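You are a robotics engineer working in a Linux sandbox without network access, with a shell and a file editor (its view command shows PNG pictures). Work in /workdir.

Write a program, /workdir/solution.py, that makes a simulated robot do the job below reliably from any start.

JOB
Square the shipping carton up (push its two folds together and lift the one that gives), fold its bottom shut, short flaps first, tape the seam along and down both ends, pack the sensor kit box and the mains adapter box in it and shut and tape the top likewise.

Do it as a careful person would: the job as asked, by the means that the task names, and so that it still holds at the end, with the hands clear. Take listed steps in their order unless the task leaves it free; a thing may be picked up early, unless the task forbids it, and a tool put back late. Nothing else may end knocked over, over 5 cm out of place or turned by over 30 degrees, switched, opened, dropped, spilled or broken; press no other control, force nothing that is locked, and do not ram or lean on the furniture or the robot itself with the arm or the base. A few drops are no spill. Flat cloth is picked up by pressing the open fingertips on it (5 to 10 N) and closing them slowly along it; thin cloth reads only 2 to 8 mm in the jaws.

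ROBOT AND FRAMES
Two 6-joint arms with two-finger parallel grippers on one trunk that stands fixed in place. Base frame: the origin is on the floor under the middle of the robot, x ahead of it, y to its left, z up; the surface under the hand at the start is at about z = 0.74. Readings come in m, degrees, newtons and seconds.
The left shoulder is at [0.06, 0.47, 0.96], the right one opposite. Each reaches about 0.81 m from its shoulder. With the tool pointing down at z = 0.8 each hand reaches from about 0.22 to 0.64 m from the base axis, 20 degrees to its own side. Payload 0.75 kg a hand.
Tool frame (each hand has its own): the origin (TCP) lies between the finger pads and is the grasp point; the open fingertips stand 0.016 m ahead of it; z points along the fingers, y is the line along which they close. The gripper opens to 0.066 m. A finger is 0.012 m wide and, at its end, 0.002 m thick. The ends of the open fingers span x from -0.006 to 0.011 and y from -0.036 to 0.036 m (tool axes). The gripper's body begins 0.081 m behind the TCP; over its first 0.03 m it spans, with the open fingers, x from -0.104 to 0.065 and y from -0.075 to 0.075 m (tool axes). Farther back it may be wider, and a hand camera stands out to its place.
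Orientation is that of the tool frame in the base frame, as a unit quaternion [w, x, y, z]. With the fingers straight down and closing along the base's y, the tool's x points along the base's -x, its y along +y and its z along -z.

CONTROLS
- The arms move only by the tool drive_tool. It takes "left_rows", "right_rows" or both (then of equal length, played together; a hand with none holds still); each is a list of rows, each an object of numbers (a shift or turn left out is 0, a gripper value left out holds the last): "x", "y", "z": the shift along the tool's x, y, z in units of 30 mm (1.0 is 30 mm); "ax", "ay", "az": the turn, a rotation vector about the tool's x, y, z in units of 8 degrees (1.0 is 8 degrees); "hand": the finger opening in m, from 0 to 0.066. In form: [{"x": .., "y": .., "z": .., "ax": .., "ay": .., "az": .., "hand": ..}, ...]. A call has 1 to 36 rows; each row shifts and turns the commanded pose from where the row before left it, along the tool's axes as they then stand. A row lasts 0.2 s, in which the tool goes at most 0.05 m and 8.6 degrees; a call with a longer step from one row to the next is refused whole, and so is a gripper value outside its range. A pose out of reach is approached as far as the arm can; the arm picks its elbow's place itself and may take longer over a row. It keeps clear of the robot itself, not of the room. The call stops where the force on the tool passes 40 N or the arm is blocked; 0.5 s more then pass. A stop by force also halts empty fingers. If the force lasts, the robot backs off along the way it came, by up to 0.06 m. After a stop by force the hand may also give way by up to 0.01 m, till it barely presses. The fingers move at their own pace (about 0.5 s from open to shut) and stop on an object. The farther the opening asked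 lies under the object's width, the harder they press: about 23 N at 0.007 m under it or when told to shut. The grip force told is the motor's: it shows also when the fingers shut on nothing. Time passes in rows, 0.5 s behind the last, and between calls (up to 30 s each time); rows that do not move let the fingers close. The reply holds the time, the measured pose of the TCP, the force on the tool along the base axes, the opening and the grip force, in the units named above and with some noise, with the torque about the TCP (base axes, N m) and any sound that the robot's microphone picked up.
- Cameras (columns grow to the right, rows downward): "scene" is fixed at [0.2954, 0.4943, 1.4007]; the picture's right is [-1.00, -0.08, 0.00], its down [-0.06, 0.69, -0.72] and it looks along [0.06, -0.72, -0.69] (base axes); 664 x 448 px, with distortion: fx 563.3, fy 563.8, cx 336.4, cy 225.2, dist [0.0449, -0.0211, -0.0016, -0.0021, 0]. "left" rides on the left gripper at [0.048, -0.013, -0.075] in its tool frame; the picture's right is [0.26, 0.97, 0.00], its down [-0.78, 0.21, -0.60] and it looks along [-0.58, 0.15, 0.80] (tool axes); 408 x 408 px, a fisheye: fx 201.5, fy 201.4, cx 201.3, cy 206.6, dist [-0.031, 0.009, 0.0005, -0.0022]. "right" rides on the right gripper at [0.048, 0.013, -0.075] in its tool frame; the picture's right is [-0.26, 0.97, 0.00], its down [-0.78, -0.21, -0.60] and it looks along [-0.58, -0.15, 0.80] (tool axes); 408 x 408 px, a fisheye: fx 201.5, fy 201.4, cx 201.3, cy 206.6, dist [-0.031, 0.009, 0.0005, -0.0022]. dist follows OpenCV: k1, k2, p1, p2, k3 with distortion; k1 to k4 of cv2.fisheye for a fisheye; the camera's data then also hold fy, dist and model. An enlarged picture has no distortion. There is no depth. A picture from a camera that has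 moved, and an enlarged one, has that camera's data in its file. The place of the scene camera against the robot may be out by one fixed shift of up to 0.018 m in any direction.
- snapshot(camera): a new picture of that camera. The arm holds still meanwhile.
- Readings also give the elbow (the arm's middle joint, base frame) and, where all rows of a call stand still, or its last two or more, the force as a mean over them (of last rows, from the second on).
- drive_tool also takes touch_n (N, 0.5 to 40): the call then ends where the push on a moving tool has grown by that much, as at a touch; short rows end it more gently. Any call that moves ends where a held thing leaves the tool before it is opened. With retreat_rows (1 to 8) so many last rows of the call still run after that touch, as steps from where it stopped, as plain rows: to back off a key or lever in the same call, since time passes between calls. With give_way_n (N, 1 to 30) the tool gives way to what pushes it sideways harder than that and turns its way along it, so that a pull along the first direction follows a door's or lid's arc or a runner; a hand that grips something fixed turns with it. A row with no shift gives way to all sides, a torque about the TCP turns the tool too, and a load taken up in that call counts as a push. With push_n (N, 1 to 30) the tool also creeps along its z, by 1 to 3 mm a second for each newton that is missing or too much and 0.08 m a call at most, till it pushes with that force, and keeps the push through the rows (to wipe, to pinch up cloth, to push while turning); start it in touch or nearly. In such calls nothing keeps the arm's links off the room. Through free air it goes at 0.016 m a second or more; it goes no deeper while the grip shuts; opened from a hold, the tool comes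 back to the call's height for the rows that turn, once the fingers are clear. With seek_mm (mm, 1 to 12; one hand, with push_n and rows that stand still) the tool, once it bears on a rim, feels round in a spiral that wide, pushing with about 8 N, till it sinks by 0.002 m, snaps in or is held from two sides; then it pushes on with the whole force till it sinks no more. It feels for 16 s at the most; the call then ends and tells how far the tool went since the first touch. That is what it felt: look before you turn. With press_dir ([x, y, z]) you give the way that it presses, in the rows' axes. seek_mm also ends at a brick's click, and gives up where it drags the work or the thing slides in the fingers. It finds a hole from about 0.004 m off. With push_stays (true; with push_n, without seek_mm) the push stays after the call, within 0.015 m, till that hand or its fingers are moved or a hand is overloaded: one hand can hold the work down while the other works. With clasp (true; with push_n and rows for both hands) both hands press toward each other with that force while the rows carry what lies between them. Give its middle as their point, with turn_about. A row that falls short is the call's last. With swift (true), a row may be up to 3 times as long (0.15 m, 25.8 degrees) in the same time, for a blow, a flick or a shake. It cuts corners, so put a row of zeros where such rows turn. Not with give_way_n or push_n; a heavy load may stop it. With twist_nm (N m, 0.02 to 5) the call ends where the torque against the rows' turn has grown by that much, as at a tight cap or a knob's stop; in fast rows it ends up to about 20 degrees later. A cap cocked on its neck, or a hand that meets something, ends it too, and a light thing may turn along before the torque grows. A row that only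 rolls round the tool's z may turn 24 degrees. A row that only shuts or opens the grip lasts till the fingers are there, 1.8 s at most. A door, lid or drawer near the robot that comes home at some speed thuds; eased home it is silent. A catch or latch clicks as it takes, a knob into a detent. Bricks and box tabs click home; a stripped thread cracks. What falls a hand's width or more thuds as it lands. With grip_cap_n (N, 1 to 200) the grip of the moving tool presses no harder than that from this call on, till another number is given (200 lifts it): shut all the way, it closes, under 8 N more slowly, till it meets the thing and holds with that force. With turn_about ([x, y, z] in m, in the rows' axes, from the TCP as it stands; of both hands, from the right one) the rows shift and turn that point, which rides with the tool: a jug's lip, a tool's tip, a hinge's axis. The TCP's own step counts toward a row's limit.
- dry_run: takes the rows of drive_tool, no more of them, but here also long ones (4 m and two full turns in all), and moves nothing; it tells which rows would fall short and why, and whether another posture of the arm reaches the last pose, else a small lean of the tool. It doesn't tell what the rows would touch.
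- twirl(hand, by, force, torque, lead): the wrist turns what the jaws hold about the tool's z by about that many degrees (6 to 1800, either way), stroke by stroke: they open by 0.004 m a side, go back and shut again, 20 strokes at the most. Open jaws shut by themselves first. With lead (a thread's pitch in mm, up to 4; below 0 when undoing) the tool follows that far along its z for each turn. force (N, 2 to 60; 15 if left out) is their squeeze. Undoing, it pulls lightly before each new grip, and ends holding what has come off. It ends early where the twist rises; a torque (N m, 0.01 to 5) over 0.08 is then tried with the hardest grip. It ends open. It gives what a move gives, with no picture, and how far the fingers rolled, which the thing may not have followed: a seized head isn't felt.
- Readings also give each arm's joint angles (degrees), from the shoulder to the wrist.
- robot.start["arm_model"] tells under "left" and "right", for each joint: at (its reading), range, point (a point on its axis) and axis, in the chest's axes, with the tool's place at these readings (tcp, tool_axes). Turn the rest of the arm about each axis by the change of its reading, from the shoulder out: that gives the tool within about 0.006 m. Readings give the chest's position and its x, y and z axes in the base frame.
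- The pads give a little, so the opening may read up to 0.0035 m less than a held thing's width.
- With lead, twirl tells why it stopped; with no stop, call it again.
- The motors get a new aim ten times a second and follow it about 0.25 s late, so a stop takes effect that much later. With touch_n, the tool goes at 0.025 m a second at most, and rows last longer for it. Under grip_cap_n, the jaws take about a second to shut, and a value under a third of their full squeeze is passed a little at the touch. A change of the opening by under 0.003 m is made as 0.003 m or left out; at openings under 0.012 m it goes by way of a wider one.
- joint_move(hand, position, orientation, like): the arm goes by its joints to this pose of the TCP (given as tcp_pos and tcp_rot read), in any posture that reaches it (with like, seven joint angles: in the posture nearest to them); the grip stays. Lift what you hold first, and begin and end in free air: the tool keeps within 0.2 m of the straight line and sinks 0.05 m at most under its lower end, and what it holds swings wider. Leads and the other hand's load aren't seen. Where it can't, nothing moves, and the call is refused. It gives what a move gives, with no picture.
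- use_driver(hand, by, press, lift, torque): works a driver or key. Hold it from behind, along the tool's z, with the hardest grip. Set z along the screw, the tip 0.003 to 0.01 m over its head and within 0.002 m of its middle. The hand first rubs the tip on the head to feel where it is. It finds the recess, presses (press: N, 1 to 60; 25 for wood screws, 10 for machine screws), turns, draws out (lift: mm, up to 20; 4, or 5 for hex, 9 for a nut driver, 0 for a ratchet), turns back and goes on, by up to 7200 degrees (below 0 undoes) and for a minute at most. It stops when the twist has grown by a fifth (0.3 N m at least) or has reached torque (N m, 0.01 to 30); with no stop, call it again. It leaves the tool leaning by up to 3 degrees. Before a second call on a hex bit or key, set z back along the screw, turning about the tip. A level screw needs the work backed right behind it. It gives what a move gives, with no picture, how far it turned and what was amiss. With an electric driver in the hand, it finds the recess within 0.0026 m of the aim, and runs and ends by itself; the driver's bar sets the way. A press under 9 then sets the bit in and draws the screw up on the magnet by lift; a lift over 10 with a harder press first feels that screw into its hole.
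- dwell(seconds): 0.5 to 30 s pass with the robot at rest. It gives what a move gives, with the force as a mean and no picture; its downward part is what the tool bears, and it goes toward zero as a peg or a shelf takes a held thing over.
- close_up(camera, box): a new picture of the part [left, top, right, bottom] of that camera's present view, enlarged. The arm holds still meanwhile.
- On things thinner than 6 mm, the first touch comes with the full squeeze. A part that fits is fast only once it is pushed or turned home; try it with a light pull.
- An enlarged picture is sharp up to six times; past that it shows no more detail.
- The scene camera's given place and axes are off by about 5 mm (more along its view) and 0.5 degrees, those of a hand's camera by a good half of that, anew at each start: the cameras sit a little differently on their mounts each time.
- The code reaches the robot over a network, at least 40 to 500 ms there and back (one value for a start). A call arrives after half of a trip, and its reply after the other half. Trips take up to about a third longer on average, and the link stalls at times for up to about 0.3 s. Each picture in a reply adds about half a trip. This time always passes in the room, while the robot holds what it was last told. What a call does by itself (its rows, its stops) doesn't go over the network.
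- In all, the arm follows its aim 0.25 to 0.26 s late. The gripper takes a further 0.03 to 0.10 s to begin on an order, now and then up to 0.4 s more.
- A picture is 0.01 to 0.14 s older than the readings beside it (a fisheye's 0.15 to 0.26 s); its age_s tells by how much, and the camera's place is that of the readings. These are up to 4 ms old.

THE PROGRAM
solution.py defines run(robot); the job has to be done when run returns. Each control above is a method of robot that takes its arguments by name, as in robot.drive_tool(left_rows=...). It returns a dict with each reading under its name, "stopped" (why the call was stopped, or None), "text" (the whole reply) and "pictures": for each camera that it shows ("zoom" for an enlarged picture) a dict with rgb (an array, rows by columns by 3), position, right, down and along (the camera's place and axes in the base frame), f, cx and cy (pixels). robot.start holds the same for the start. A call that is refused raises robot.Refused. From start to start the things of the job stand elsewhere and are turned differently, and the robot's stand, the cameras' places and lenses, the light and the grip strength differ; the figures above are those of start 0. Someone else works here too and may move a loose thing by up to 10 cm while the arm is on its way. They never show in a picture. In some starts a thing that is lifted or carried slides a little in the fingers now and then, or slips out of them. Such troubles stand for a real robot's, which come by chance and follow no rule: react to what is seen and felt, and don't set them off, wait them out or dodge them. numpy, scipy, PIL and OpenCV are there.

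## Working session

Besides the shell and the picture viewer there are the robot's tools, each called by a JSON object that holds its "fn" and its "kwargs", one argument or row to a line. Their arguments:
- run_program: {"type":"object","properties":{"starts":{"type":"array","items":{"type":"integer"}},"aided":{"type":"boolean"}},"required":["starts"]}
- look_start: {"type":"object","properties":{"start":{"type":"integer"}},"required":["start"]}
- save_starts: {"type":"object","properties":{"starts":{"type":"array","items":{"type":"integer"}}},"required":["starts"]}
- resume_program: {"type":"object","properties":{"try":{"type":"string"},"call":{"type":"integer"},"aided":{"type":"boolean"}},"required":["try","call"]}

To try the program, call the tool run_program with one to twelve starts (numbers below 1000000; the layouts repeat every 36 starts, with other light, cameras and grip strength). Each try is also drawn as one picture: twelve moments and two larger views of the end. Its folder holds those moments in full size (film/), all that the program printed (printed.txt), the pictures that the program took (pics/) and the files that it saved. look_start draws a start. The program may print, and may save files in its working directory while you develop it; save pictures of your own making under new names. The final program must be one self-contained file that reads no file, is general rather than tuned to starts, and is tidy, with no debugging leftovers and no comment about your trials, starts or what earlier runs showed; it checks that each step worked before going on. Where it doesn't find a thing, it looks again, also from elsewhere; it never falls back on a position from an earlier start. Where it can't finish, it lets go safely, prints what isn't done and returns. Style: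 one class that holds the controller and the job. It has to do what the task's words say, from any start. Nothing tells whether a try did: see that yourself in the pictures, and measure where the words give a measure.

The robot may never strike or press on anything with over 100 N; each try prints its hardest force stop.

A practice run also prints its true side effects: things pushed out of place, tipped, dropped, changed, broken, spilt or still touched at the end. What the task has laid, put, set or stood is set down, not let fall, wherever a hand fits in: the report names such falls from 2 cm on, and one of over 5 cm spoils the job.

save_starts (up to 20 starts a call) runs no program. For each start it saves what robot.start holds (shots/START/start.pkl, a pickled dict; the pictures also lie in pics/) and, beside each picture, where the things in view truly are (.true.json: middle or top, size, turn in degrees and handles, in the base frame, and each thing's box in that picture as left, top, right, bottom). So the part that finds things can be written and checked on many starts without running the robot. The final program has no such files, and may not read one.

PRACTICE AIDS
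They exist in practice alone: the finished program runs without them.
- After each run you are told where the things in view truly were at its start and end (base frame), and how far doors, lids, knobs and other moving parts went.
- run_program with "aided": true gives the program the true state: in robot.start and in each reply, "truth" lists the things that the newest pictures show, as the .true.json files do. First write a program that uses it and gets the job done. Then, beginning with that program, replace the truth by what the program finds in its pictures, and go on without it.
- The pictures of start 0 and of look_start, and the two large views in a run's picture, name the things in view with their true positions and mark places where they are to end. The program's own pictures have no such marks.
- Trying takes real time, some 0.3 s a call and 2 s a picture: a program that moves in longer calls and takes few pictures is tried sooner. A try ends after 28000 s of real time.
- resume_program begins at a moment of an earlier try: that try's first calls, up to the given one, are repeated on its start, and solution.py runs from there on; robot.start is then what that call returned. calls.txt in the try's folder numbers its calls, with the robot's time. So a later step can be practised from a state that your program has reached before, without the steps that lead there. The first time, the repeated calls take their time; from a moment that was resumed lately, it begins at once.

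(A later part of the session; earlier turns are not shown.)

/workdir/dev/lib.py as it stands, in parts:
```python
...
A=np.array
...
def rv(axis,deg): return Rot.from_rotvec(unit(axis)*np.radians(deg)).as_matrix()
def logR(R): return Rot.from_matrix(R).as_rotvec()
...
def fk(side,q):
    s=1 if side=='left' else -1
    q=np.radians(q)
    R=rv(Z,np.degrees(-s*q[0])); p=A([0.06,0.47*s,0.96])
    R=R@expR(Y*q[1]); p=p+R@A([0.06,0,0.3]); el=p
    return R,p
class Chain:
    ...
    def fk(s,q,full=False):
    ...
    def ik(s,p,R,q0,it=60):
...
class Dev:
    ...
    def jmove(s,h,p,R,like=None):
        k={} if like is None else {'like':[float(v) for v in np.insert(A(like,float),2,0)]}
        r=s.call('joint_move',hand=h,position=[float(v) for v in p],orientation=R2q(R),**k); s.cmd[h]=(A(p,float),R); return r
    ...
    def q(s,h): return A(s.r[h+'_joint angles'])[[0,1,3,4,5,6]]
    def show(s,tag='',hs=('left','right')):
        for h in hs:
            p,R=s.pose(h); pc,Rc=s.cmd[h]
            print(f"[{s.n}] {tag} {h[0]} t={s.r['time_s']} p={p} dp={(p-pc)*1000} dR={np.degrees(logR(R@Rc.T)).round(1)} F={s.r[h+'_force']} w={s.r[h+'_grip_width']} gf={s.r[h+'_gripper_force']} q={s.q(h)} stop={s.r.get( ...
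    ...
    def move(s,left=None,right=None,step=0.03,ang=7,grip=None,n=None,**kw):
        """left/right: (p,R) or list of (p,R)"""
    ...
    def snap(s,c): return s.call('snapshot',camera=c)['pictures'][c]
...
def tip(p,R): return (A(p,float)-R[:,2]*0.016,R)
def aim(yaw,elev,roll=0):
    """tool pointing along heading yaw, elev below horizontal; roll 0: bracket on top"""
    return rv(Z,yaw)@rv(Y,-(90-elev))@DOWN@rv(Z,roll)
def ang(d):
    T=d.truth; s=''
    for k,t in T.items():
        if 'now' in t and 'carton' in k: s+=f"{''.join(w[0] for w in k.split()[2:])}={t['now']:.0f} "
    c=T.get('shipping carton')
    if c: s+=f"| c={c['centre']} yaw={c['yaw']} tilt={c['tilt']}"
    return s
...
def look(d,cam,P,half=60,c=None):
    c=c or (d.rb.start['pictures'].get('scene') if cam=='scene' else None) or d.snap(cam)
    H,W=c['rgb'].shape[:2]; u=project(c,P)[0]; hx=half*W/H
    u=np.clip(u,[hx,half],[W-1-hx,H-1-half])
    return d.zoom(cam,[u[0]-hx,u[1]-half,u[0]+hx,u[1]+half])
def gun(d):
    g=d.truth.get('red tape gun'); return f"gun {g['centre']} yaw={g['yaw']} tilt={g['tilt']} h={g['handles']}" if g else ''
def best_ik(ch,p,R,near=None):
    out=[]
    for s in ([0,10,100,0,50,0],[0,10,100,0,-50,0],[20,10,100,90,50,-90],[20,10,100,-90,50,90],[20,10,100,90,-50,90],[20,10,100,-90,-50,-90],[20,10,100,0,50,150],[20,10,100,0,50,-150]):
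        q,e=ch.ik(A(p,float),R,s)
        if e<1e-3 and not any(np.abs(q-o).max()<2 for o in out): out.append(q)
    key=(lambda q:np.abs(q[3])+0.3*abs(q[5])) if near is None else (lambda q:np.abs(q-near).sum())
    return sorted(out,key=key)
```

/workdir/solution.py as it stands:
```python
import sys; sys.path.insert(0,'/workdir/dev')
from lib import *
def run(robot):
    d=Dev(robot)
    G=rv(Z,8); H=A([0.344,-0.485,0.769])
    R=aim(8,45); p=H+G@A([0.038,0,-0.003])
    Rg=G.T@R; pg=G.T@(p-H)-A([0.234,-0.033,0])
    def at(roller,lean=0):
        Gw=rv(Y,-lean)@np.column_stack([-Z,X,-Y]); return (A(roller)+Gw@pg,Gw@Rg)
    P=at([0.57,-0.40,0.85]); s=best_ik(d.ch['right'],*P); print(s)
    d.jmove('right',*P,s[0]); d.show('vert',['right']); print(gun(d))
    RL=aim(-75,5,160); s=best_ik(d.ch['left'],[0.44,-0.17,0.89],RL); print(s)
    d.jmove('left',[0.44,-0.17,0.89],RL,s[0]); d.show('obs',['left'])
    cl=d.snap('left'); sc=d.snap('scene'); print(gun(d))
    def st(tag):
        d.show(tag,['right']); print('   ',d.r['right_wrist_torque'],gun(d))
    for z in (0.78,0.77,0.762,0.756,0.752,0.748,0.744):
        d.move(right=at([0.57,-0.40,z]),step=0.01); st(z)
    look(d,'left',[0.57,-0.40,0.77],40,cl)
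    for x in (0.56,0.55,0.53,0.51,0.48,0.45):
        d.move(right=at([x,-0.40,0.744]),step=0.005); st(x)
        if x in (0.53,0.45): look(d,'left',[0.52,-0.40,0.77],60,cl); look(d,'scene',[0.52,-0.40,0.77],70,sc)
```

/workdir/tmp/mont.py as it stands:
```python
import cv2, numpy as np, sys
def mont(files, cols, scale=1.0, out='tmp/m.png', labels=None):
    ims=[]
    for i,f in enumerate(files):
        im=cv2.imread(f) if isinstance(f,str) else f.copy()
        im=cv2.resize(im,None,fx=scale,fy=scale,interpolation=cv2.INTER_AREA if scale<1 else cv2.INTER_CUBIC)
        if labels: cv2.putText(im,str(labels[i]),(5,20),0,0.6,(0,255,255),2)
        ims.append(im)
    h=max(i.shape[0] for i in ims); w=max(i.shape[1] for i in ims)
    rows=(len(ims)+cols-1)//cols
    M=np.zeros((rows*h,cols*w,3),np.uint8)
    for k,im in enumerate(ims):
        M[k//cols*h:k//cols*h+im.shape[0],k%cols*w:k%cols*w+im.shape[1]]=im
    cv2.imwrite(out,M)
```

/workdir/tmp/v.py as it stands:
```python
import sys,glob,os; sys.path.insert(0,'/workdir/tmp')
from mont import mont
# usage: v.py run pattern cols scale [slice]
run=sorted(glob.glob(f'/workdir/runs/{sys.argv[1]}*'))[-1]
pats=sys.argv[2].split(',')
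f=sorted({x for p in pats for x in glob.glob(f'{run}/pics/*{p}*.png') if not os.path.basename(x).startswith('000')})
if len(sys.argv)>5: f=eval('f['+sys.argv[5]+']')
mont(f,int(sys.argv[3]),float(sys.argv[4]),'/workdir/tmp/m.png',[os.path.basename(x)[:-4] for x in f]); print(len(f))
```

{"fn": "resume_program", "kwargs": {
  "try": "010_start6",
  "call": 13,
  "aided": true
}}

```text
start 6: the program crashed; ended at 19 s after 1 calls; force stops 0; side effects: pk gun is still touched; picture: runs/011_start6/film.png
truly, at the start (base frame, m): shipping carton middle [0.376, -0.065, 0.742], turned -90.0 degrees; sensor kit box middle [0.6, 0.076, 0.76], turned 90.0 degrees; shipping carton inside top [0.331, -0.065, 0.818], turned -90.0 degrees; mains adapter box middle [0.329, 0.132, 0.76], turned 146.0 degrees; shipping carton back wall middle [0.376, -0.215, 0.751], turned to 178.0 degrees (shut 90.0, open 0.0); shipping carton back bottom flap middle [0.287, -0.215, 0.751], turned to 0.0 degrees (shut 90.0, open 0.0); blue patch plug middle [0.422, 0.248, 0.746], turned -90.0 degrees; shipping carton back top flap middle [0.464, -0.215, 0.751], turned to 0.0 degrees (shut 90.0, open 0.0); blue patch lead middle [0.313, 0.272, 0.743]; blue patch plug middle [0.422, 0.296, 0.746], turned -90.0 degrees; shipping carton left wall middle [0.376, -0.035, 0.748], turned to 2.0 degrees (shut 90.0, open 0.0); shipping carton front bottom flap middle [0.287, -0.065, 0.742], turned to 0.0 degrees (shut 90.0, open 0.0); black patch plug middle [0.422, 0.352, 0.746], turned -90.0 degrees; shipping carton front top flap middle [0.464, -0.065, 0.742], turned to 0.0 degrees (shut 90.0, open 0.0); shipping carton left bottom flap middle [0.291, -0.035, 0.748],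 turned to 0.0 degrees (shut 90.0, open 0.0); shipping carton left top flap middle [0.46, -0.035, 0.748], turned to 0.0 degrees (shut 90.0, open 0.0)
truly, at the end (base frame, m): shipping carton middle [0.376, -0.065, 0.742], turned -90.0 degrees; sensor kit box middle [0.6, 0.076, 0.76], turned 90.0 degrees; shipping carton inside top [0.331, -0.065, 0.818], turned -90.0 degrees; mains adapter box middle [0.329, 0.132, 0.76], turned 146.0 degrees; red tape gun middle [0.434, -0.464, 0.878], turned 10.0 degrees; fuse pack middle [0.269, -0.672, 0.757], turned 178.0 degrees; shipping carton right wall middle [0.376, -0.245, 0.744], turned to 2.0 degrees (shut 90.0, open 0.0); shipping carton right top flap middle [0.461, -0.245, 0.744], turned to -0.0 degrees (shut 90.0, open 0.0); earthing block middle [0.267, -0.735, 0.759], turned -94.0 degrees; shipping carton back wall middle [0.376, -0.215, 0.751], turned to 178.0 degrees (shut 90.0, open 0.0); shipping carton back bottom flap middle [0.287, -0.215, 0.751], turned to 0.0 degrees (shut 90.0, open 0.0); shipping carton back top flap middle [0.464, -0.215, 0.751], turned to 0.0 degrees (shut 90.0, open 0.0); kit case middle [0.479, -0.778, 0.753], turned -180.0 degrees; strap tester middle [0.269, -0.805, 0.757], turned -87.0 degrees; green patch lead middle [0.313, 0.48, 0.743]; black patch lead middle [0.313, 0.376, 0.743]
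truly, parts that move: shipping carton back wall turns from 90 (shut) to 0 (open) degrees: 178 at the start, 178 to 178 on the way, 178 at the end; shipping carton back bottom flap turns from 90 (shut) to 0 (open) degrees: 0 at the start, 0 to 0 on the way, 0 at the end; shipping carton back top flap turns from 90 (shut) to 0 (open) degrees: 0 at the start, 0 to 0 on the way, 0 at the end; shipping carton left wall turns from 90 (shut) to 0 (open) degrees: 2 at the start, 2 to 2 on the way, 2 at the end; shipping carton front bottom flap turns from 90 (shut) to 0 (open) degrees: 0 at the start, 0 to 0 on the way, 0 at the end; shipping carton front top flap turns from 90 (shut) to 0 (open) degrees: 0 at the start, 0 to 0 on the way, 0 at the end; shipping carton left bottom flap turns from 90 (shut) to 0 (open) degrees: 0 at the start, 0 to 0 on the way, 0 at the end; shipping carton left top flap turns from 90 (shut) to 0 (open) degrees: 0 at the start, 0 to 0 on the way, 0 at the end
[array([ -7.1774,  44.3176,  35.2832,  45.957 , 102.376 ,  92.3544]), array([  -7.1752,   44.2802,   35.3683, -134.0504, -102.3533,  -87.6779])]
Traceback (most recent call last):
  File "solution.py", line 11, in run
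    d.jmove('right',*P,s[0]); d.show('vert',['right']); print(gun(d))
    ~~~~~~~^^^^^^^^^^^^^^^^^
  File "/workdir/dev/lib.py", line 105, in jmove
    r=s.call('joint_move',hand=h,position=[float(v) for v in p],orientation=R2q(R),**k); s.cmd[h]=(A(p,float),R); return r
  File "/workdir/dev/lib.py", line 99, in call
    r=s.note(getattr(s.rb,name)(**k))
             ~~~~~~~~~~~~~~~~~~^^^^^
Refused: it found no way there; nothing moved
```

```bash
cd /workdir; cat >> dev/lib.py <<'E'
def goto(d,h,p,R,q=None,step=0.035,ang=7.5,**kw):
    ch=d.ch[h]; q0,_=ch.ik(*d.cmd[h],d.q(h))
    if q is None: q=best_ik(ch,p,R,near=None)[0]
    def leg(a,b):
        n=int(np.abs(b-a).max()/4)+2
        P=[ch.fk(a+(b-a)*t) for t in np.linspace(0,1,n+1)]
        L=sum(max(np.linalg.norm(P[i+1][0]-P[i][0])/step,np.degrees(np.linalg.norm(logR(P[i+1][1]@P[i][1].T)))/ang,np.abs(b-a).max()/n/8) for i in range(n))
        m=int(L*1.1)+1
        return d.move(**{h:[ch.fk(a+(b-a)*t) for t in np.linspace(0,1,m+1)[1:]]},step=0.049,ang=8.5,**kw)
    if q0[4]*q[4]<0:
        t0=(np.sign(q0[4])*min(12,abs(q0[4]))-q0[4])/(q[4]-q0[4]); t1=(np.sign(q[4])*min(12,abs(q[4]))-q0[4])/(q[4]-q0[4])
        a=q0+(q-q0)*t0; b=q0+(q-q0)*t1
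        if t0>1e-3: leg(q0,a)
        d.jmove(h,*ch.fk(b),b); q0=b
    return leg(q0,q)
E
sed -i "s/d.jmove('right',\*P,s\[0\])/goto(d,'right',*P,s[0])/; s/d.jmove('left',\[0.44,-0.17,0.89\],RL,s\[0\])/goto(d,'left',[0.44,-0.17,0.89],RL,s[0])/" solution.py
```

```text
(no output)
```

{"fn": "resume_program", "kwargs": {
  "try": "010_start6",
  "call": 13,
  "aided": true
}}

```text
start 6: the program ran to its end; ended at 50 s after 26 calls; force stops 0; side effects: pk gun is still touched; picture: runs/012_start6/film.png
truly, at the start (base frame, m): shipping carton middle [0.376, -0.065, 0.742], turned -90.0 degrees; sensor kit box middle [0.6, 0.076, 0.76], turned 90.0 degrees; shipping carton inside top [0.331, -0.065, 0.818], turned -90.0 degrees; mains adapter box middle [0.329, 0.132, 0.76], turned 146.0 degrees; shipping carton back wall middle [0.376, -0.215, 0.751], turned to 178.0 degrees (shut 90.0, open 0.0); shipping carton back bottom flap middle [0.287, -0.215, 0.751], turned to 0.0 degrees (shut 90.0, open 0.0); blue patch plug middle [0.422, 0.248, 0.746], turned -90.0 degrees; shipping carton back top flap middle [0.464, -0.215, 0.751], turned to 0.0 degrees (shut 90.0, open 0.0); blue patch lead middle [0.313, 0.272, 0.743]; blue patch plug middle [0.422, 0.296, 0.746], turned -90.0 degrees; shipping carton left wall middle [0.376, -0.035, 0.748], turned to 2.0 degrees (shut 90.0, open 0.0); shipping carton front bottom flap middle [0.287, -0.065, 0.742], turned to 0.0 degrees (shut 90.0, open 0.0); black patch plug middle [0.422, 0.352, 0.746], turned -90.0 degrees; shipping carton front top flap middle [0.464, -0.065, 0.742], turned to 0.0 degrees (shut 90.0, open 0.0); shipping carton left bottom flap middle [0.291, -0.035, 0.748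], turned to 0.0 degrees (shut 90.0, open 0.0); shipping carton left top flap middle [0.46, -0.035, 0.748], turned to 0.0 degrees (shut 90.0, open 0.0)
truly, at the end (base frame, m): shipping carton middle [0.376, -0.065, 0.742], turned -90.0 degrees; sensor kit box middle [0.6, 0.076, 0.76], turned 90.0 degrees; shipping carton inside top [0.331, -0.065, 0.818], turned -90.0 degrees; mains adapter box middle [0.329, 0.132, 0.76], turned 146.0 degrees; red tape gun middle [0.516, -0.404, 0.897], turned -10.0 degrees; shipping carton back top flap middle [0.464, -0.215, 0.751], turned to 0.0 degrees (shut 90.0, open 0.0); shipping carton back wall middle [0.376, -0.215, 0.751], turned to 178.0 degrees (shut 90.0, open 0.0); shipping carton front top flap middle [0.464, -0.065, 0.742], turned to 0.0 degrees (shut 90.0, open 0.0); shipping carton left top flap middle [0.46, -0.035, 0.748], turned to 0.0 degrees (shut 90.0, open 0.0); shipping carton left wall middle [0.376, -0.035, 0.748], turned to 2.0 degrees (shut 90.0, open 0.0); shipping carton back bottom flap middle [0.287, -0.215, 0.751], turned to 0.0 degrees (shut 90.0, open 0.0); shipping carton front bottom flap middle [0.287, -0.065, 0.742], turned to 0.0 degrees (shut 90.0, open 0.0); shipping carton left bottom flap middle [0.291, -0.035, 0.748], turned to 0.0 degrees (shut 90.0, open 0.0); carton leaflet middle [0.779, -0.14, 0.873], turned -90.0 degrees; reject bin middle [0.769, -0.594, 0.79], turned -105.0 degrees; fuse pack middle [0.269, -0.672, 0.757], turned 178.0 degrees
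truly, parts that move: shipping carton back wall turns from 90 (shut) to 0 (open) degrees: 178 at the start, 178 to 178 on the way, 178 at the end; shipping carton back bottom flap turns from 90 (shut) to 0 (open) degrees: 0 at the start, 0 to 0 on the way, 0 at the end; shipping carton back top flap turns from 90 (shut) to 0 (open) degrees: 0 at the start, 0 to 0 on the way, 0 at the end; shipping carton left wall turns from 90 (shut) to 0 (open) degrees: 2 at the start, 2 to 2 on the way, 2 at the end; shipping carton front bottom flap turns from 90 (shut) to 0 (open) degrees: 0 at the start, 0 to 0 on the way, 0 at the end; shipping carton front top flap turns from 90 (shut) to 0 (open) degrees: 0 at the start, 0 to 0 on the way, 0 at the end; shipping carton left bottom flap turns from 90 (shut) to 0 (open) degrees: 0 at the start, 0 to 0 on the way, 0 at the end; shipping carton left top flap turns from 90 (shut) to 0 (open) degrees: 0 at the start, 0 to 0 on the way, 0 at the end
2] w=0.0217 gf=32.6 q=[-7.3 44.6 54.1 44.9 89.9 80.4] stop=None
    [-0.13, 0.78, 0.03] gun [0.626, -0.41, 0.895] yaw=-3.0 tilt=90 h=[[0.605, -0.41, 0.988]]
[13] 0.752 r t=38.8 p=[ 0.6018 -0.397   0.9466] dp=[-1.2  0.  -1.4] dR=[ 0.7  1.6 -0.7] F=[4.9, -1.5, 10.8] w=0.0217 gf=33.2 q=[-7.3 44.3 54.6 45.1 89.6 80.1] stop=None
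    [-0.08, 0.83, 0.06] gun [0.626, -0.41, 0.896] yaw=-5.0 tilt=90 h=[[0.605, -0.41, 0.988]]
[14] 0.748 r t=39.6 p=[ 0.6025 -0.3965  0.9464] dp=[-0.5  0.5  2.4] dR=[ 0.8  1.4 -0.8] F=[5.8, -1.6, 11.1] w=0.0216 gf=32.5 q=[-7.3 44.3 54.8 45.3 89.3 79.8] stop=None
    [-0.16, 0.9, 0.08] gun [0.627, -0.409, 0.896] yaw=-5.0 tilt=90 h=[[0.605, -0.409, 0.988]]
[15] 0.744 r t=40.4 p=[ 0.6027 -0.3959  0.9462] dp=[-0.3  1.1  6.2] dR=[ 1.1  1.1 -0.9] F=[5.1, -1.5, 14.8] w=0.0216 gf=33.5 q=[-7.3 44.2 55.3 45.6 88.8 79.4] stop=None
    [-0.18, 1.09, 0.09] gun [0.627, -0.409, 0.896] yaw=-8.0 tilt=90 h=[[0.605, -0.408, 0.988]]
[17] 0.56 r t=41.5 p=[ 0.5963 -0.3951  0.9469] dp=[3.3 1.9 6.9] dR=[ 1.1 -0.5 -0.5] F=[7.3, -1.0, 13.0] w=0.0216 gf=33.3 q=[-7.4 41.7 59.6 45.8 86.7 76.7] stop=None
    [-0.05, 0.19, 0.07] gun [0.622, -0.408, 0.897] yaw=-8.0 tilt=89 h=[[0.598, -0.407, 0.989]]
[18] 0.55 r t=42.7 p=[ 0.5872 -0.394   0.9468] dp=[4.2 3.  6.8] dR=[ 1.1 -0.6 -0.5] F=[8.1, -1.7, 12.4] w=0.0216 gf=33.0 q=[-7.4 39.6 63.6 46.  85.4 75.3] stop=None
    [0.01, 0.11, 0.05] gun [0.614, -0.407, 0.897] yaw=-7.0 tilt=89 h=[[0.59, -0.406, 0.989]]
[19] 0.53 r t=44.3 p=[ 0.5669 -0.3924  0.9468] dp=[3.9 4.6 6.8] dR=[ 1.2 -0.5 -0.3] F=[6.8, -0.1, 12.8] w=0.0216 gf=32.9 q=[-7.5 35.2 71.3 46.2 83.3 72.6] stop=None
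    [0.09, 0.08, -0.02] gun [0.594, -0.405, 0.897] yaw=-7.0 tilt=89 h=[[0.57, -0.404, 0.989]]
[22] 0.51 r t=46.2 p=[ 0.5474 -0.3922  0.947 ] dp=[4.4 4.8 7. ] dR=[ 1.2 -0.5 -0.3] F=[6.2, -0.3, 12.1] w=0.0216 gf=32.6 q=[-7.8 31.4 78.  46.4 81.5 70.3] stop=None
    [0.14, 0.06, 0.02] gun [0.575, -0.404, 0.897] yaw=-8.0 tilt=89 h=[[0.551, -0.403, 0.989]]
[23] 0.48 r t=48.2 p=[ 0.5175 -0.3924  0.9469] dp=[4.5 4.6 6.9] dR=[ 1.2 -0.5 -0.3] F=[6.5, -0.2, 12.8] w=0.0216 gf=33.2 q=[-8.3 25.9 87.3 46.7 79.3 67.2] stop=None
    [0.15, 0.05, 0.02] gun [0.546, -0.404, 0.897] yaw=-9.0 tilt=89 h=[[0.521, -0.403, 0.989]]
[24] 0.45 r t=50.0 p=[ 0.4877 -0.3928  0.9471] dp=[4.7 4.2 7.1] dR=[ 1.1 -0.4 -0.3] F=[4.8, -0.2, 11.5] w=0.0216 gf=32.9 q=[-8.9 20.8 95.7 47.  77.4 64.5] stop=None
    [0.1, 0.11, 0.02] gun [0.516, -0.404, 0.897] yaw=-10.0 tilt=89 h=[[0.492, -0.403, 0.989]]
```

```bash
cd /workdir; python3 tmp/v.py 012 left,zoom 3 0.9; head -16 runs/012_start6/printed.txt | cut -c1-200
```

```text
6
[array([ -7.1774,  44.3176,  35.2832,  45.957 , 102.376 ,  92.3544]), array([  -7.1752,   44.2802,   35.3683, -134.0504, -102.3533,  -87.6779])]
[3] vert r t=25.1 p=[ 0.6034 -0.4016  1.0278] dp=[  0.4005  -4.6    -18.1998] dR=[-1.1  2.3 -0.7] F=[-11.6, 2.1, -6.3] w=0.0218 gf=33.0 q=[ -7.3  45.4  36.4  44.6 102.2  92.6] stop=None
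gun [0.626, -0.416, 0.975] yaw=-20.0 tilt=89 h=[[0.604, -0.415, 1.068]]
[array([  53.7353,   61.4489,   57.1437,  -44.4152,  -31.0599, -121.971 ]), array([ 53.7284,  61.4552,  57.1477, 135.5959,  31.0789,  58.015 ])]
[6] obs l t=33.1 p=[ 0.4388 -0.1662  0.8716] dp=[ -1.1999   3.7999 -18.3999] dR=[1.6 1.4 0.3] F=[-5.8, 7.3, 3.2] w=0.066 gf=0.0 q=[  53.7   62.2   58.2  -44.5  -30.7 -121.7] stop=None
gun [0.626, -0.415, 0.975] yaw=-16.0 tilt=89 h=[[0.604, -0.414, 1.068]]
[9] 0.78 r t=35.4 p=[ 0.602  -0.3999  0.9469] dp=[ -1.   -2.9 -29.1] dR=[-0.4  3.7 -0.6] F=[12.9, -2.0, -3.6] w=0.0218 gf=33.4 q=[-7.3 45.8 51.4 43.9 92.2 82.7] stop=None
    [0.08, 0.22, -0.02] gun [0.625, -0.413, 0.895] yaw=-2.0 tilt=90 h=[[0.605, -0.413, 0.988]]
[10] 0.77 r t=36.4 p=[ 0.6015 -0.3992  0.9471] dp=[ -1.5  -2.2 -18.9] dR=[-0.3  3.  -0.4] F=[10.8, -2.1, 2.5] w=0.0218 gf=32.9 q=[-7.3 45.2 52.6 44.1 91.3 81.7] stop=None
    [-0.16, 0.48, 0.02] gun [0.625, -0.412, 0.895] yaw=0.0 tilt=90 h=[[0.604, -0.412, 0.988]]
[11] 0.762 r t=37.2 p=[ 0.6016 -0.3982  0.9467] dp=[ -1.4  -1.2 -11.3] dR=[ 0.2  2.3 -0.6] F=[8.8, -1.6, 6.0] w=0.0218 gf=32.2 q=[-7.3 44.7 53.6 44.6 90.4 80.9] stop=None
    [-0.13, 0.69, 0.04] gun [0.626, -0.411, 0.895] yaw=-1.0 tilt=90 h=[[0.604, -0.411, 0.988]]
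[12] 0.756 r t=38.0 p=[ 0.602  -0.3974  0.9467] dp=[-1.  -0.4 -5.3] dR=[ 0.4  1.8 -0.6] F=[8.0, -1.2, 9.2] w=0.0217 gf=32.6 q=[-7.3 44.6 54.1 44.9 89.9 80.4] stop=None
    [-0.13, 0.78, 0.03] gun [0.626, -0.41, 0.895] yaw=-3.0 tilt=90 h=[[0.605, -0.41, 0.988]]
[13] 0.752 r t=38.8 p=[ 0.6018 -0.397   0.9466] dp=[-1.2  0.  -1.4] dR=[ 0.7  1.6 -0.7] F=[4.9, -1.5, 10.8] w=0.0217 gf=33.2 q=[-7.3 44.3 54.6 45.1 89.6 80.1] stop=None
    [-0.08, 0.83, 0.06] gun [0.626, -0.41, 0.896] yaw=-5.0 tilt=90 h=[[0.605, -0.41, 0.988]]
```

View /workdir/tmp/m.png

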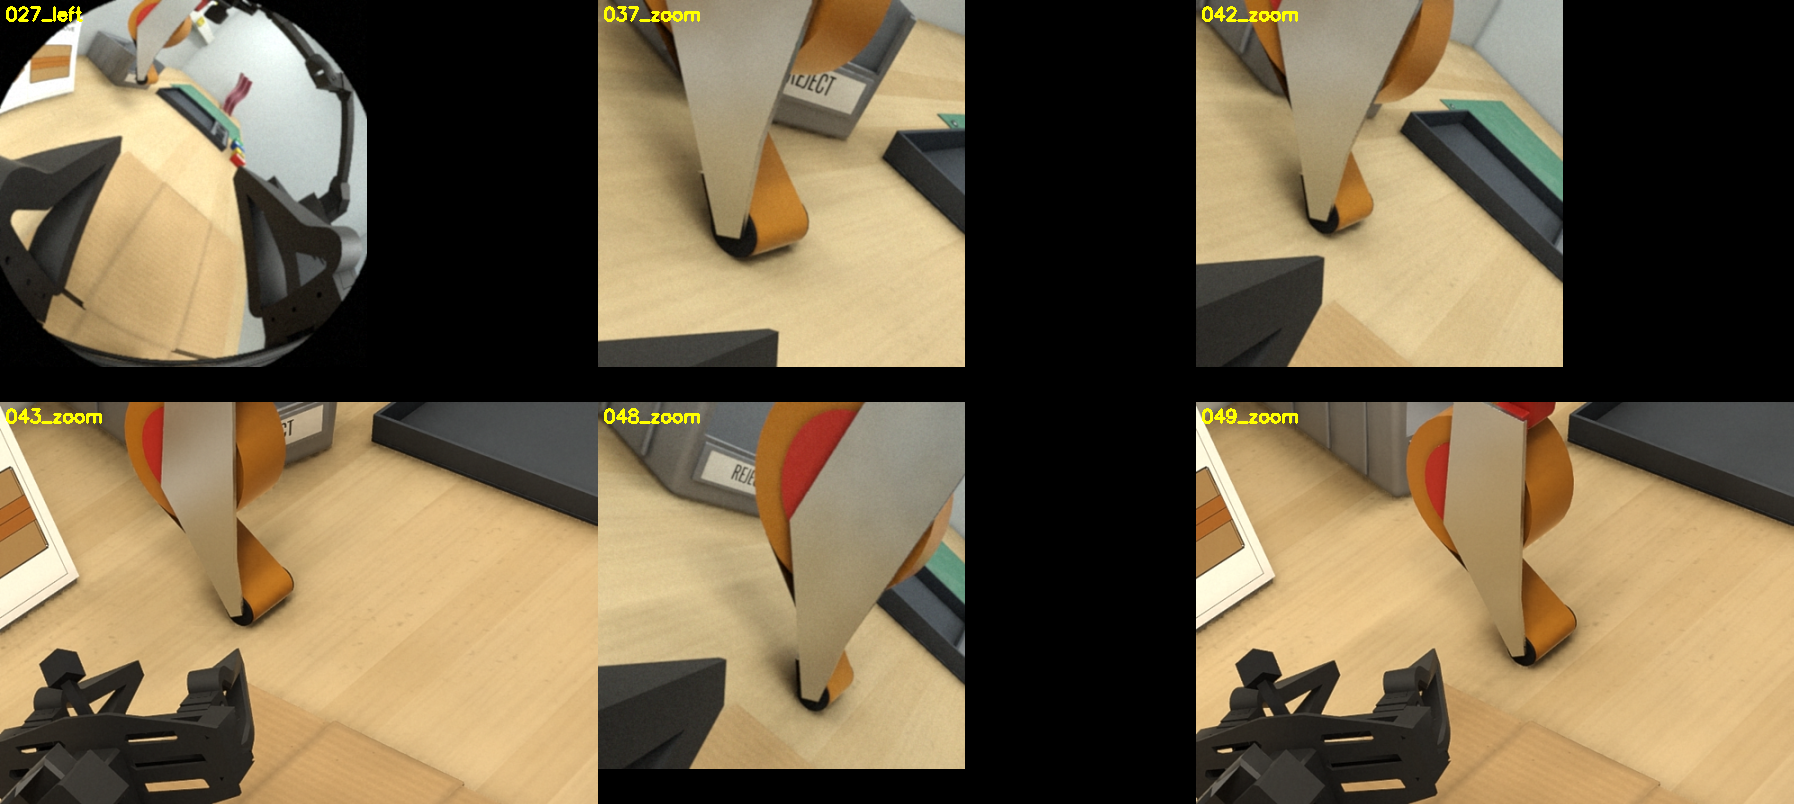

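```bash
cd /workdir; cat > solution.py <<'E'
import sys; sys.path.insert(0,'/workdir/dev')
from lib import *
def run(robot):
    d=Dev(robot)
    G=rv(Z,8); H=A([0.344,-0.485,0.769])
    R=aim(8,45); p=H+G@A([0.038,0,-0.003])
    Rg=G.T@R; pg=G.T@(p-H)-A([0.234,-0.033,0])
    def at(roller,lean=0):
        Gw=rv(Y,-lean)@np.column_stack([-Z,X,-Y]); return (A(roller)+Gw@pg,Gw@Rg)
    d.cmd['right']=(p+[0,0,0.12],R)
    goto(d,'right',[0.4,-0.4,1.08],aim(20,50))
    y=-0.22
    P=at([0.46,y,0.87]); s=best_ik(d.ch['right'],*P); print(s)
    goto(d,'right',*P,s[0]); d.show('vert',['right']); print(gun(d))
    RL=aim(-90,45)
    goto(d,'left',*tip([0.39,-0.06,0.85],RL),grip={'left':0.066})
    d.move(left=tip([0.39,-0.06,0.735],RL),step=0.01); d.show('hold',['left'])
    cl=d.snap('left'); sc=d.snap('scene'); print(gun(d))
    def st(tag):
        d.show(tag,['right']); print('   ',d.r['right_wrist_torque'],gun(d))
    for z in (0.81,0.79,0.78,0.77):
        d.move(right=at([0.46,y,z]),step=0.01); st(z)
    look(d,'scene',[0.42,y,0.77],60,sc)
    for x in (0.45,0.43,0.40,0.37,0.34):
        d.move(right=at([x,y,0.77]),step=0.005); st(x)
        if x in (0.43,0.34): d.snap('left'); look(d,'scene',[0.42,y,0.77],60,sc)
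E
```

```text
(no output)
```

{"fn": "resume_program", "kwargs": {
  "try": "010_start6",
  "call": 13,
  "aided": true
}}

```text
start 6: the program crashed; ended at 20 s after 2 calls; force stops 0; side effects: pk gun is still touched; picture: runs/013_start6/film.png
truly, at the start (base frame, m): shipping carton middle [0.376, -0.065, 0.742], turned -90.0 degrees; sensor kit box middle [0.6, 0.076, 0.76], turned 90.0 degrees; shipping carton inside top [0.331, -0.065, 0.818], turned -90.0 degrees; mains adapter box middle [0.329, 0.132, 0.76], turned 146.0 degrees; shipping carton back wall middle [0.376, -0.215, 0.751], turned to 178.0 degrees (shut 90.0, open 0.0); shipping carton back bottom flap middle [0.287, -0.215, 0.751], turned to 0.0 degrees (shut 90.0, open 0.0); blue patch plug middle [0.422, 0.248, 0.746], turned -90.0 degrees; shipping carton back top flap middle [0.464, -0.215, 0.751], turned to 0.0 degrees (shut 90.0, open 0.0); blue patch lead middle [0.313, 0.272, 0.743]; blue patch plug middle [0.422, 0.296, 0.746], turned -90.0 degrees; shipping carton left wall middle [0.376, -0.035, 0.748], turned to 2.0 degrees (shut 90.0, open 0.0); shipping carton front bottom flap middle [0.287, -0.065, 0.742], turned to 0.0 degrees (shut 90.0, open 0.0); black patch plug middle [0.422, 0.352, 0.746], turned -90.0 degrees; shipping carton front top flap middle [0.464, -0.065, 0.742], turned to 0.0 degrees (shut 90.0, open 0.0); shipping carton left bottom flap middle [0.291, -0.035, 0.748], turned to 0.0 degrees (shut 90.0, open 0.0); shipping carton left top flap middle [0.46, -0.035, 0.748], turned to 0.0 degrees (shut 90.0, open 0.0)
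truly, at the end (base frame, m): shipping carton middle [0.376, -0.065, 0.742], turned -90.0 degrees; sensor kit box middle [0.6, 0.076, 0.76], turned 90.0 degrees; shipping carton inside top [0.331, -0.065, 0.818], turned -90.0 degrees; mains adapter box middle [0.329, 0.132, 0.76], turned 146.0 degrees; red tape gun middle [0.438, -0.471, 0.882], turned 9.0 degrees; fuse pack middle [0.269, -0.672, 0.757], turned 178.0 degrees; shipping carton right wall middle [0.376, -0.245, 0.744], turned to 2.0 degrees (shut 90.0, open 0.0); earthing block middle [0.267, -0.735, 0.759], turned -94.0 degrees; shipping carton right top flap middle [0.461, -0.245, 0.744], turned to -0.0 degrees (shut 90.0, open 0.0); shipping carton back wall middle [0.376, -0.215, 0.751], turned to 178.0 degrees (shut 90.0, open 0.0); kit case middle [0.479, -0.778, 0.753], turned -180.0 degrees; shipping carton back top flap middle [0.464, -0.215, 0.751], turned to 0.0 degrees (shut 90.0, open 0.0); shipping carton back bottom flap middle [0.287, -0.215, 0.751], turned to 0.0 degrees (shut 90.0, open 0.0); strap tester middle [0.269, -0.805, 0.757], turned -87.0 degrees; green patch lead middle [0.313, 0.48, 0.743]; black patch lead middle [0.313, 0.376, 0.743]
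truly, parts that move: shipping carton back wall turns from 90 (shut) to 0 (open) degrees: 178 at the start, 178 to 178 on the way, 178 at the end; shipping carton back bottom flap turns from 90 (shut) to 0 (open) degrees: 0 at the start, 0 to 0 on the way, 0 at the end; shipping carton back top flap turns from 90 (shut) to 0 (open) degrees: 0 at the start, 0 to 0 on the way, 0 at the end; shipping carton left wall turns from 90 (shut) to 0 (open) degrees: 2 at the start, 2 to 2 on the way, 2 at the end; shipping carton front bottom flap turns from 90 (shut) to 0 (open) degrees: 0 at the start, 0 to 0 on the way, 0 at the end; shipping carton front top flap turns from 90 (shut) to 0 (open) degrees: 0 at the start, 0 to 0 on the way, 0 at the end; shipping carton left bottom flap turns from 90 (shut) to 0 (open) degrees: 0 at the start, 0 to 0 on the way, 0 at the end; shipping carton left top flap turns from 90 (shut) to 0 (open) degrees: 0 at the start, 0 to 0 on the way, 0 at the end
Traceback (most recent call last):
  File "solution.py", line 11, in run
    goto(d,'right',[0.4,-0.4,1.08],aim(20,50))
    ~~~~^^^^^^^^^^^^^^^^^^^^^^^^^^^^^^^^^^^^^^
  File "/workdir/dev/lib.py", line 198, in goto
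    d.jmove(h,*ch.fk(b),b); q0=b
    ~~~~~~~^^^^^^^^^^^^^^^
  File "/workdir/dev/lib.py", line 105, in jmove
    r=s.call('joint_move',hand=h,position=[float(v) for v in p],orientation=R2q(R),**k); s.cmd[h]=(A(p,float),R); return r
  File "/workdir/dev/lib.py", line 99, in call
    r=s.note(getattr(s.rb,name)(**k))
             ~~~~~~~~~~~~~~~~~~^^^^^
Refused: it found no way there; nothing moved
```

```bash
cd /workdir; sed -i 's/    if q0\[4\]\*q\[4\]<0:/    if False:/' dev/lib.py; sed -i "s/    goto(d,'right',\[0.4,-0.4,1.08\],aim(20,50))/    goto(d,'right',[0.4,-0.4,1.08],aim(20,50)); d.show('cross',['right'])/" solution.py
```

```text
(no output)
```

{"fn": "resume_program", "kwargs": {
  "try": "010_start6",
  "call": 13,
  "aided": true
}}

```text
start 6: the program ran to its end; ended at 48 s after 20 calls; force stops 0; side effects: pk carton left is still touched; pk carton left top is still touched; pk gun is still touched; picture: runs/014_start6/film.png
truly, at the start (base frame, m): shipping carton middle [0.376, -0.065, 0.742], turned -90.0 degrees; sensor kit box middle [0.6, 0.076, 0.76], turned 90.0 degrees; shipping carton inside top [0.331, -0.065, 0.818], turned -90.0 degrees; mains adapter box middle [0.329, 0.132, 0.76], turned 146.0 degrees; shipping carton back wall middle [0.376, -0.215, 0.751], turned to 178.0 degrees (shut 90.0, open 0.0); shipping carton back bottom flap middle [0.287, -0.215, 0.751], turned to 0.0 degrees (shut 90.0, open 0.0); blue patch plug middle [0.422, 0.248, 0.746], turned -90.0 degrees; shipping carton back top flap middle [0.464, -0.215, 0.751], turned to 0.0 degrees (shut 90.0, open 0.0); blue patch lead middle [0.313, 0.272, 0.743]; blue patch plug middle [0.422, 0.296, 0.746], turned -90.0 degrees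; shipping carton left wall middle [0.376, -0.035, 0.748], turned to 2.0 degrees (shut 90.0, open 0.0); shipping carton front bottom flap middle [0.287, -0.065, 0.742], turned to 0.0 degrees (shut 90.0, open 0.0); black patch plug middle [0.422, 0.352, 0.746], turned -90.0 degrees; shipping carton front top flap middle [0.464, -0.065, 0.742], turned to 0.0 degrees (shut 90.0, open 0.0); shipping carton left bottom flap middle [0.291, -0.035, 0.748], turned to 0.0 degrees (shut 90.0, open 0.0); shipping carton left top flap middle [0.46, -0.035, 0.748], turned to 0.0 degrees (shut 90.0, open 0.0)
truly, at the end (base frame, m): shipping carton middle [0.382, -0.075, 0.742], turned -90.0 degrees; sensor kit box middle [0.6, 0.076, 0.76], turned 90.0 degrees; shipping carton inside top [0.337, -0.075, 0.818], turned -90.0 degrees; mains adapter box middle [0.329, 0.132, 0.76], turned 146.0 degrees; shipping carton left wall middle [0.382, -0.045, 0.748], turned to 2.0 degrees (shut 90.0, open 0.0); shipping carton left top flap middle [0.467, -0.045, 0.748], turned to 0.2 degrees (shut 90.0, open 0.0); shipping carton front top flap middle [0.471, -0.075, 0.742], turned to 0.1 degrees (shut 90.0, open 0.0); red tape gun middle [0.403, -0.231, 0.908], turned -11.0 degrees; shipping carton left bottom flap middle [0.297, -0.045, 0.748], turned to 0.0 degrees (shut 90.0, open 0.0); shipping carton front bottom flap middle [0.293, -0.075, 0.742], turned to 0.1 degrees (shut 90.0, open 0.0); shipping carton back wall middle [0.382, -0.225, 0.751], turned to 178.0 degrees (shut 90.0, open 0.0); shipping carton back top flap middle [0.47, -0.225, 0.75], turned to 0.4 degrees (shut 90.0, open 0.0); shipping carton back bottom flap middle [0.293, -0.225, 0.751], turned to 0.0 degrees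 (shut 90.0, open 0.0); blue patch lead middle [0.313, 0.272, 0.743]; blue patch plug middle [0.422, 0.296, 0.746], turned -90.0 degrees; carton leaflet middle [0.779, -0.14, 0.873], turned -90.0 degrees
truly, parts that move: shipping carton back wall turns from 90 (shut) to 0 (open) degrees: 178 at the start, 178 to 178 on the way, 178 at the end; shipping carton back bottom flap turns from 90 (shut) to 0 (open) degrees: 0 at the start, 0 to 0 on the way, 0 at the end; shipping carton back top flap turns from 90 (shut) to 0 (open) degrees: 0 at the start, 0 to 0.5 on the way, 0.4 at the end; shipping carton left wall turns from 90 (shut) to 0 (open) degrees: 2 at the start, 2 to 2 on the way, 2 at the end; shipping carton front bottom flap turns from 90 (shut) to 0 (open) degrees: 0 at the start, 0 to 0.1 on the way, 0.1 at the end; shipping carton front top flap turns from 90 (shut) to 0 (open) degrees: 0 at the start, 0 to 0.1 on the way, 0.1 at the end; shipping carton left bottom flap turns from 90 (shut) to 0 (open) degrees: 0 at the start, 0 to 0 on the way, 0 at the end; shipping carton left top flap turns from 90 (shut) to 0 (open) degrees: 0 at the start, 0 to 0.2 on the way, 0.2 at the end
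f=0.0 q=[ 48.7  52.1  77.4  69.3  30.3 -98. ] stop=None
gun [0.516, -0.234, 0.996] yaw=9.0 tilt=90 h=[[0.494, -0.234, 1.088]]
[7] 0.81 r t=36.2 p=[ 0.4923 -0.2214  0.9941] dp=[ -0.7  -4.4 -11.9] dR=[-1.4  1.3  0.1] F=[0.4, -1.2, -1.1] w=0.022 gf=33.2 q=[14.3 20.4 85.4 45.9 69.8 89.8] stop=None
    [-0.05, 0.16, 0.02] gun [0.517, -0.234, 0.942] yaw=11.0 tilt=91 h=[[0.495, -0.234, 1.034]]
[8] 0.79 r t=37.2 p=[ 0.492  -0.2212  0.9748] dp=[ -1.   -4.2 -11.2] dR=[-1.4  1.2 -0.1] F=[-0.1, -0.3, -1.3] w=0.0218 gf=32.9 q=[14.3 21.5 87.6 46.8 67.4 87.2] stop=None
    [-0.07, 0.11, -0.01] gun [0.518, -0.234, 0.922] yaw=10.0 tilt=91 h=[[0.495, -0.234, 1.015]]
[9] 0.78 r t=38.2 p=[ 0.4916 -0.2214  0.9648] dp=[ -1.4  -4.4 -11.2] dR=[-1.3  1.2  0.1] F=[1.2, -0.2, -2.0] w=0.0218 gf=33.5 q=[14.3 22.1 88.7 47.4 66.3 85.8] stop=None
    [-0.04, 0.15, 0.04] gun [0.517, -0.234, 0.912] yaw=11.0 tilt=91 h=[[0.495, -0.234, 1.005]]
[10] 0.77 r t=39.2 p=[ 0.4928 -0.2199  0.9609] dp=[-0.2 -2.9 -5.1] dR=[-0.7  0.9 -0.2] F=[0.3, 0.2, 3.2] w=0.0218 gf=33.1 q=[14.3 22.4 89.2 48.4 65.4 84.8] stop=None
    [-0.26, 0.32, 0.02] gun [0.519, -0.232, 0.908] yaw=18.0 tilt=91 h=[[0.496, -0.233, 1.001]]
[12] 0.45 r t=40.5 p=[ 0.4865 -0.2184  0.96  ] dp=[ 3.5 -1.4 -6. ] dR=[ 0.   0.9 -0.6] F=[6.7, 1.6, 5.1] w=0.0218 gf=32.2 q=[14.5 21.4 91.5 49.6 64.3 83.8] stop=None
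    [-0.04, 0.2, 0.04] gun [0.513, -0.231, 0.908] yaw=5.0 tilt=90 h=[[0.49, -0.231, 1.001]]
[13] 0.43 r t=42.1 p=[ 0.4666 -0.2191  0.9601] dp=[ 3.6 -2.1 -5.9] dR=[ 0.   0.9 -0.7] F=[6.9, 1.9, 5.1] w=0.0218 gf=32.6 q=[15.1 18.  96.8 50.4 62.6 82.7] stop=None
    [-0.01, 0.17, 0.01] gun [0.493, -0.232, 0.908] yaw=-2.0 tilt=90 h=[[0.471, -0.231, 1.001]]
[16] 0.4 r t=44.2 p=[ 0.4368 -0.2191  0.9607] dp=[ 3.8 -2.1 -5.3] dR=[-0.   1.1 -0.7] F=[6.2, 1.5, 4.5] w=0.0218 gf=33.1 q=[ 16.2  13.1 104.   51.5  60.4  81.5] stop=None
    [0.03, 0.14, -0.01] gun [0.463, -0.232, 0.908] yaw=-5.0 tilt=90 h=[[0.441, -0.231, 1.001]]
[17] 0.37 r t=46.2 p=[ 0.4064 -0.2188  0.9606] dp=[ 3.4 -1.8 -5.4] dR=[-0.2  1.  -0.6] F=[4.7, 1.3, 4.1] w=0.0218 gf=32.8 q=[ 17.6   8.3 110.8  52.5  58.2  80.5] stop=None
    [0.03, 0.19, 0.05] gun [0.433, -0.231, 0.908] yaw=-9.0 tilt=90 h=[[0.411, -0.23, 1.001]]
[18] 0.34 r t=48.0 p=[ 0.3762 -0.2184  0.9613] dp=[ 3.2 -1.4 -4.7] dR=[-0.2  1.  -0.6] F=[6.1, 1.4, 4.3] w=0.0218 gf=32.8 q=[ 19.2   3.5 117.1  53.6  56.1  80. ] stop=None
    [0.03, 0.21, 0.04] gun [0.403, -0.231, 0.908] yaw=-11.0 tilt=90 h=[[0.381, -0.229, 1.001]]
```

```bash
cd /workdir; python3 tmp/v.py 014 left,zoom 3 0.9; head -6 runs/014_start6/printed.txt | cut -c1-200
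```

```text
6
[1] cross r t=21.9 p=[ 0.3974 -0.4031  1.059 ] dp=[ -2.6001  -3.1005 -20.9983] dR=[-1.2  3.2 -0.1] F=[1.1, 0.6, -7.2] w=0.0218 gf=32.9 q=[  6.6 -24.6 121.9  10.7  47.4 -18.1] stop=None
[array([14.455 , 17.6856, 76.2372, 44.6848, 77.0121, 97.4743]), array([  14.4609,   17.6686,   76.2793, -135.3121,  -77.0021,  -82.5384])]
[2] vert r t=26.6 p=[ 0.4917 -0.2223  1.0475] dp=[ -1.3  -5.3 -18.5] dR=[-1.7  1.7  0. ] F=[-7.5, -2.3, -6.0] w=0.022 gf=32.8 q=[14.2 18.5 77.7 43.5 77.  97.2] stop=None
gun [0.516, -0.235, 0.995] yaw=6.0 tilt=90 h=[[0.494, -0.235, 1.087]]
[4] hold l t=34.1 p=[ 0.3948 -0.0541  0.7688] dp=[ 4.8    -5.4137 22.4863] dR=[-1.6 -0.8  0.1] F=[-5.2, 9.6, 18.3] w=0.0658 gf=0.0 q=[ 48.7  52.1  77.4  69.3  30.3 -98. ] stop=None
gun [0.516, -0.234, 0.996] yaw=9.0 tilt=90 h=[[0.494, -0.234, 1.088]]
```

View /workdir/tmp/m.png

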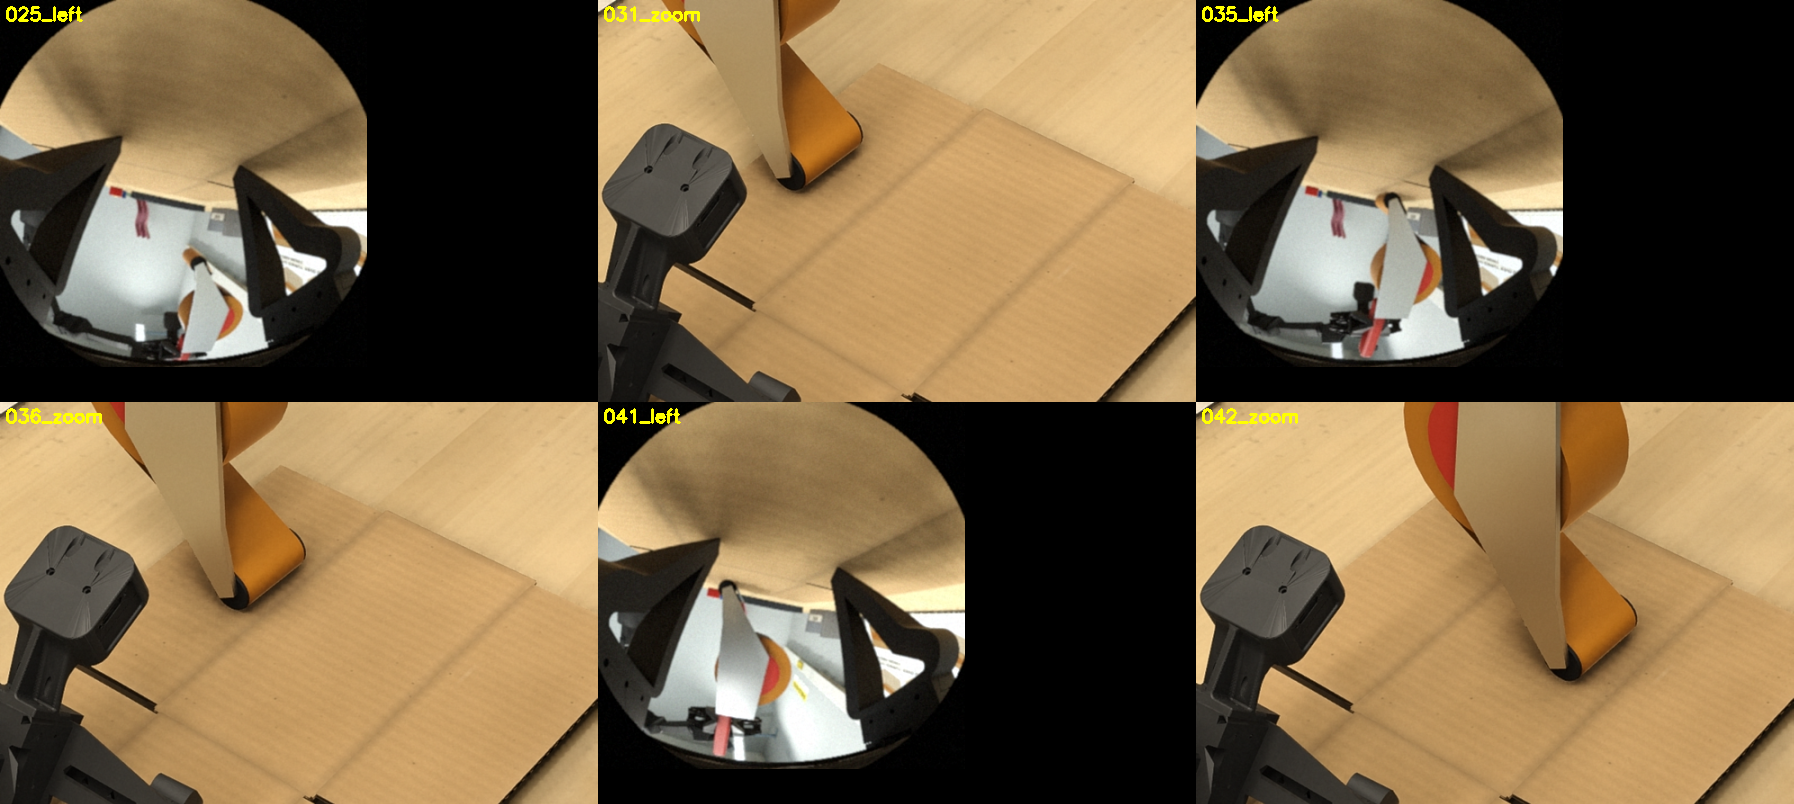

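```bash
cd /workdir; cat > solution.py <<'E'
import sys; sys.path.insert(0,'/workdir/dev')
from lib import *
def run(robot):
    d=Dev(robot)
    G=rv(Z,8); H=A([0.344,-0.485,0.769])
    R=aim(8,45); p=H+G@A([0.038,0,-0.003])
    Rg=G.T@R; pg=G.T@(p-H)-A([0.234,-0.033,0])
    def at(roller,lean=0):
        Gw=rv(Y,-lean)@np.column_stack([-Z,X,-Y]); return (A(roller)+Gw@pg,Gw@Rg)
    d.cmd['right']=(p+[0,0,0.12],R)
    goto(d,'right',[0.4,-0.4,1.08],aim(20,50))
    y=-0.025
    RL=aim(-90,45)
    goto(d,'left',*tip([0.46,0.035,0.85],RL),grip={'left':0.0})
    d.move(left=tip([0.46,0.035,0.742],RL),step=0.01); d.show('hold',['left'])
    P=at([0.38,y,0.87]); s=best_ik(d.ch['right'],*P)
    goto(d,'right',*P,s[0])
    sc=d.snap('scene'); print(gun(d),ang(d))
    def st(tag):
        print(tag,d.r['right_force'],d.r['right_wrist_torque'],gun(d))
    for z in (0.79,0.78,0.77,0.765):
        d.move(right=at([0.38,y,z]),step=0.01); st(z)
    for x in (0.37,0.35,0.33,0.31,0.28):
        d.move(right=at([x,y,0.765]),step=0.005); st(x)
        if x in (0.33,0.28): d.snap('left'); look(d,'scene',[0.35,y,0.77],60,sc)
    d.move(right=at([x,y,0.83]),step=0.005); st('up')
    look(d,'scene',[0.35,y,0.77],60,sc)
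E
```

```text
(no output)
```

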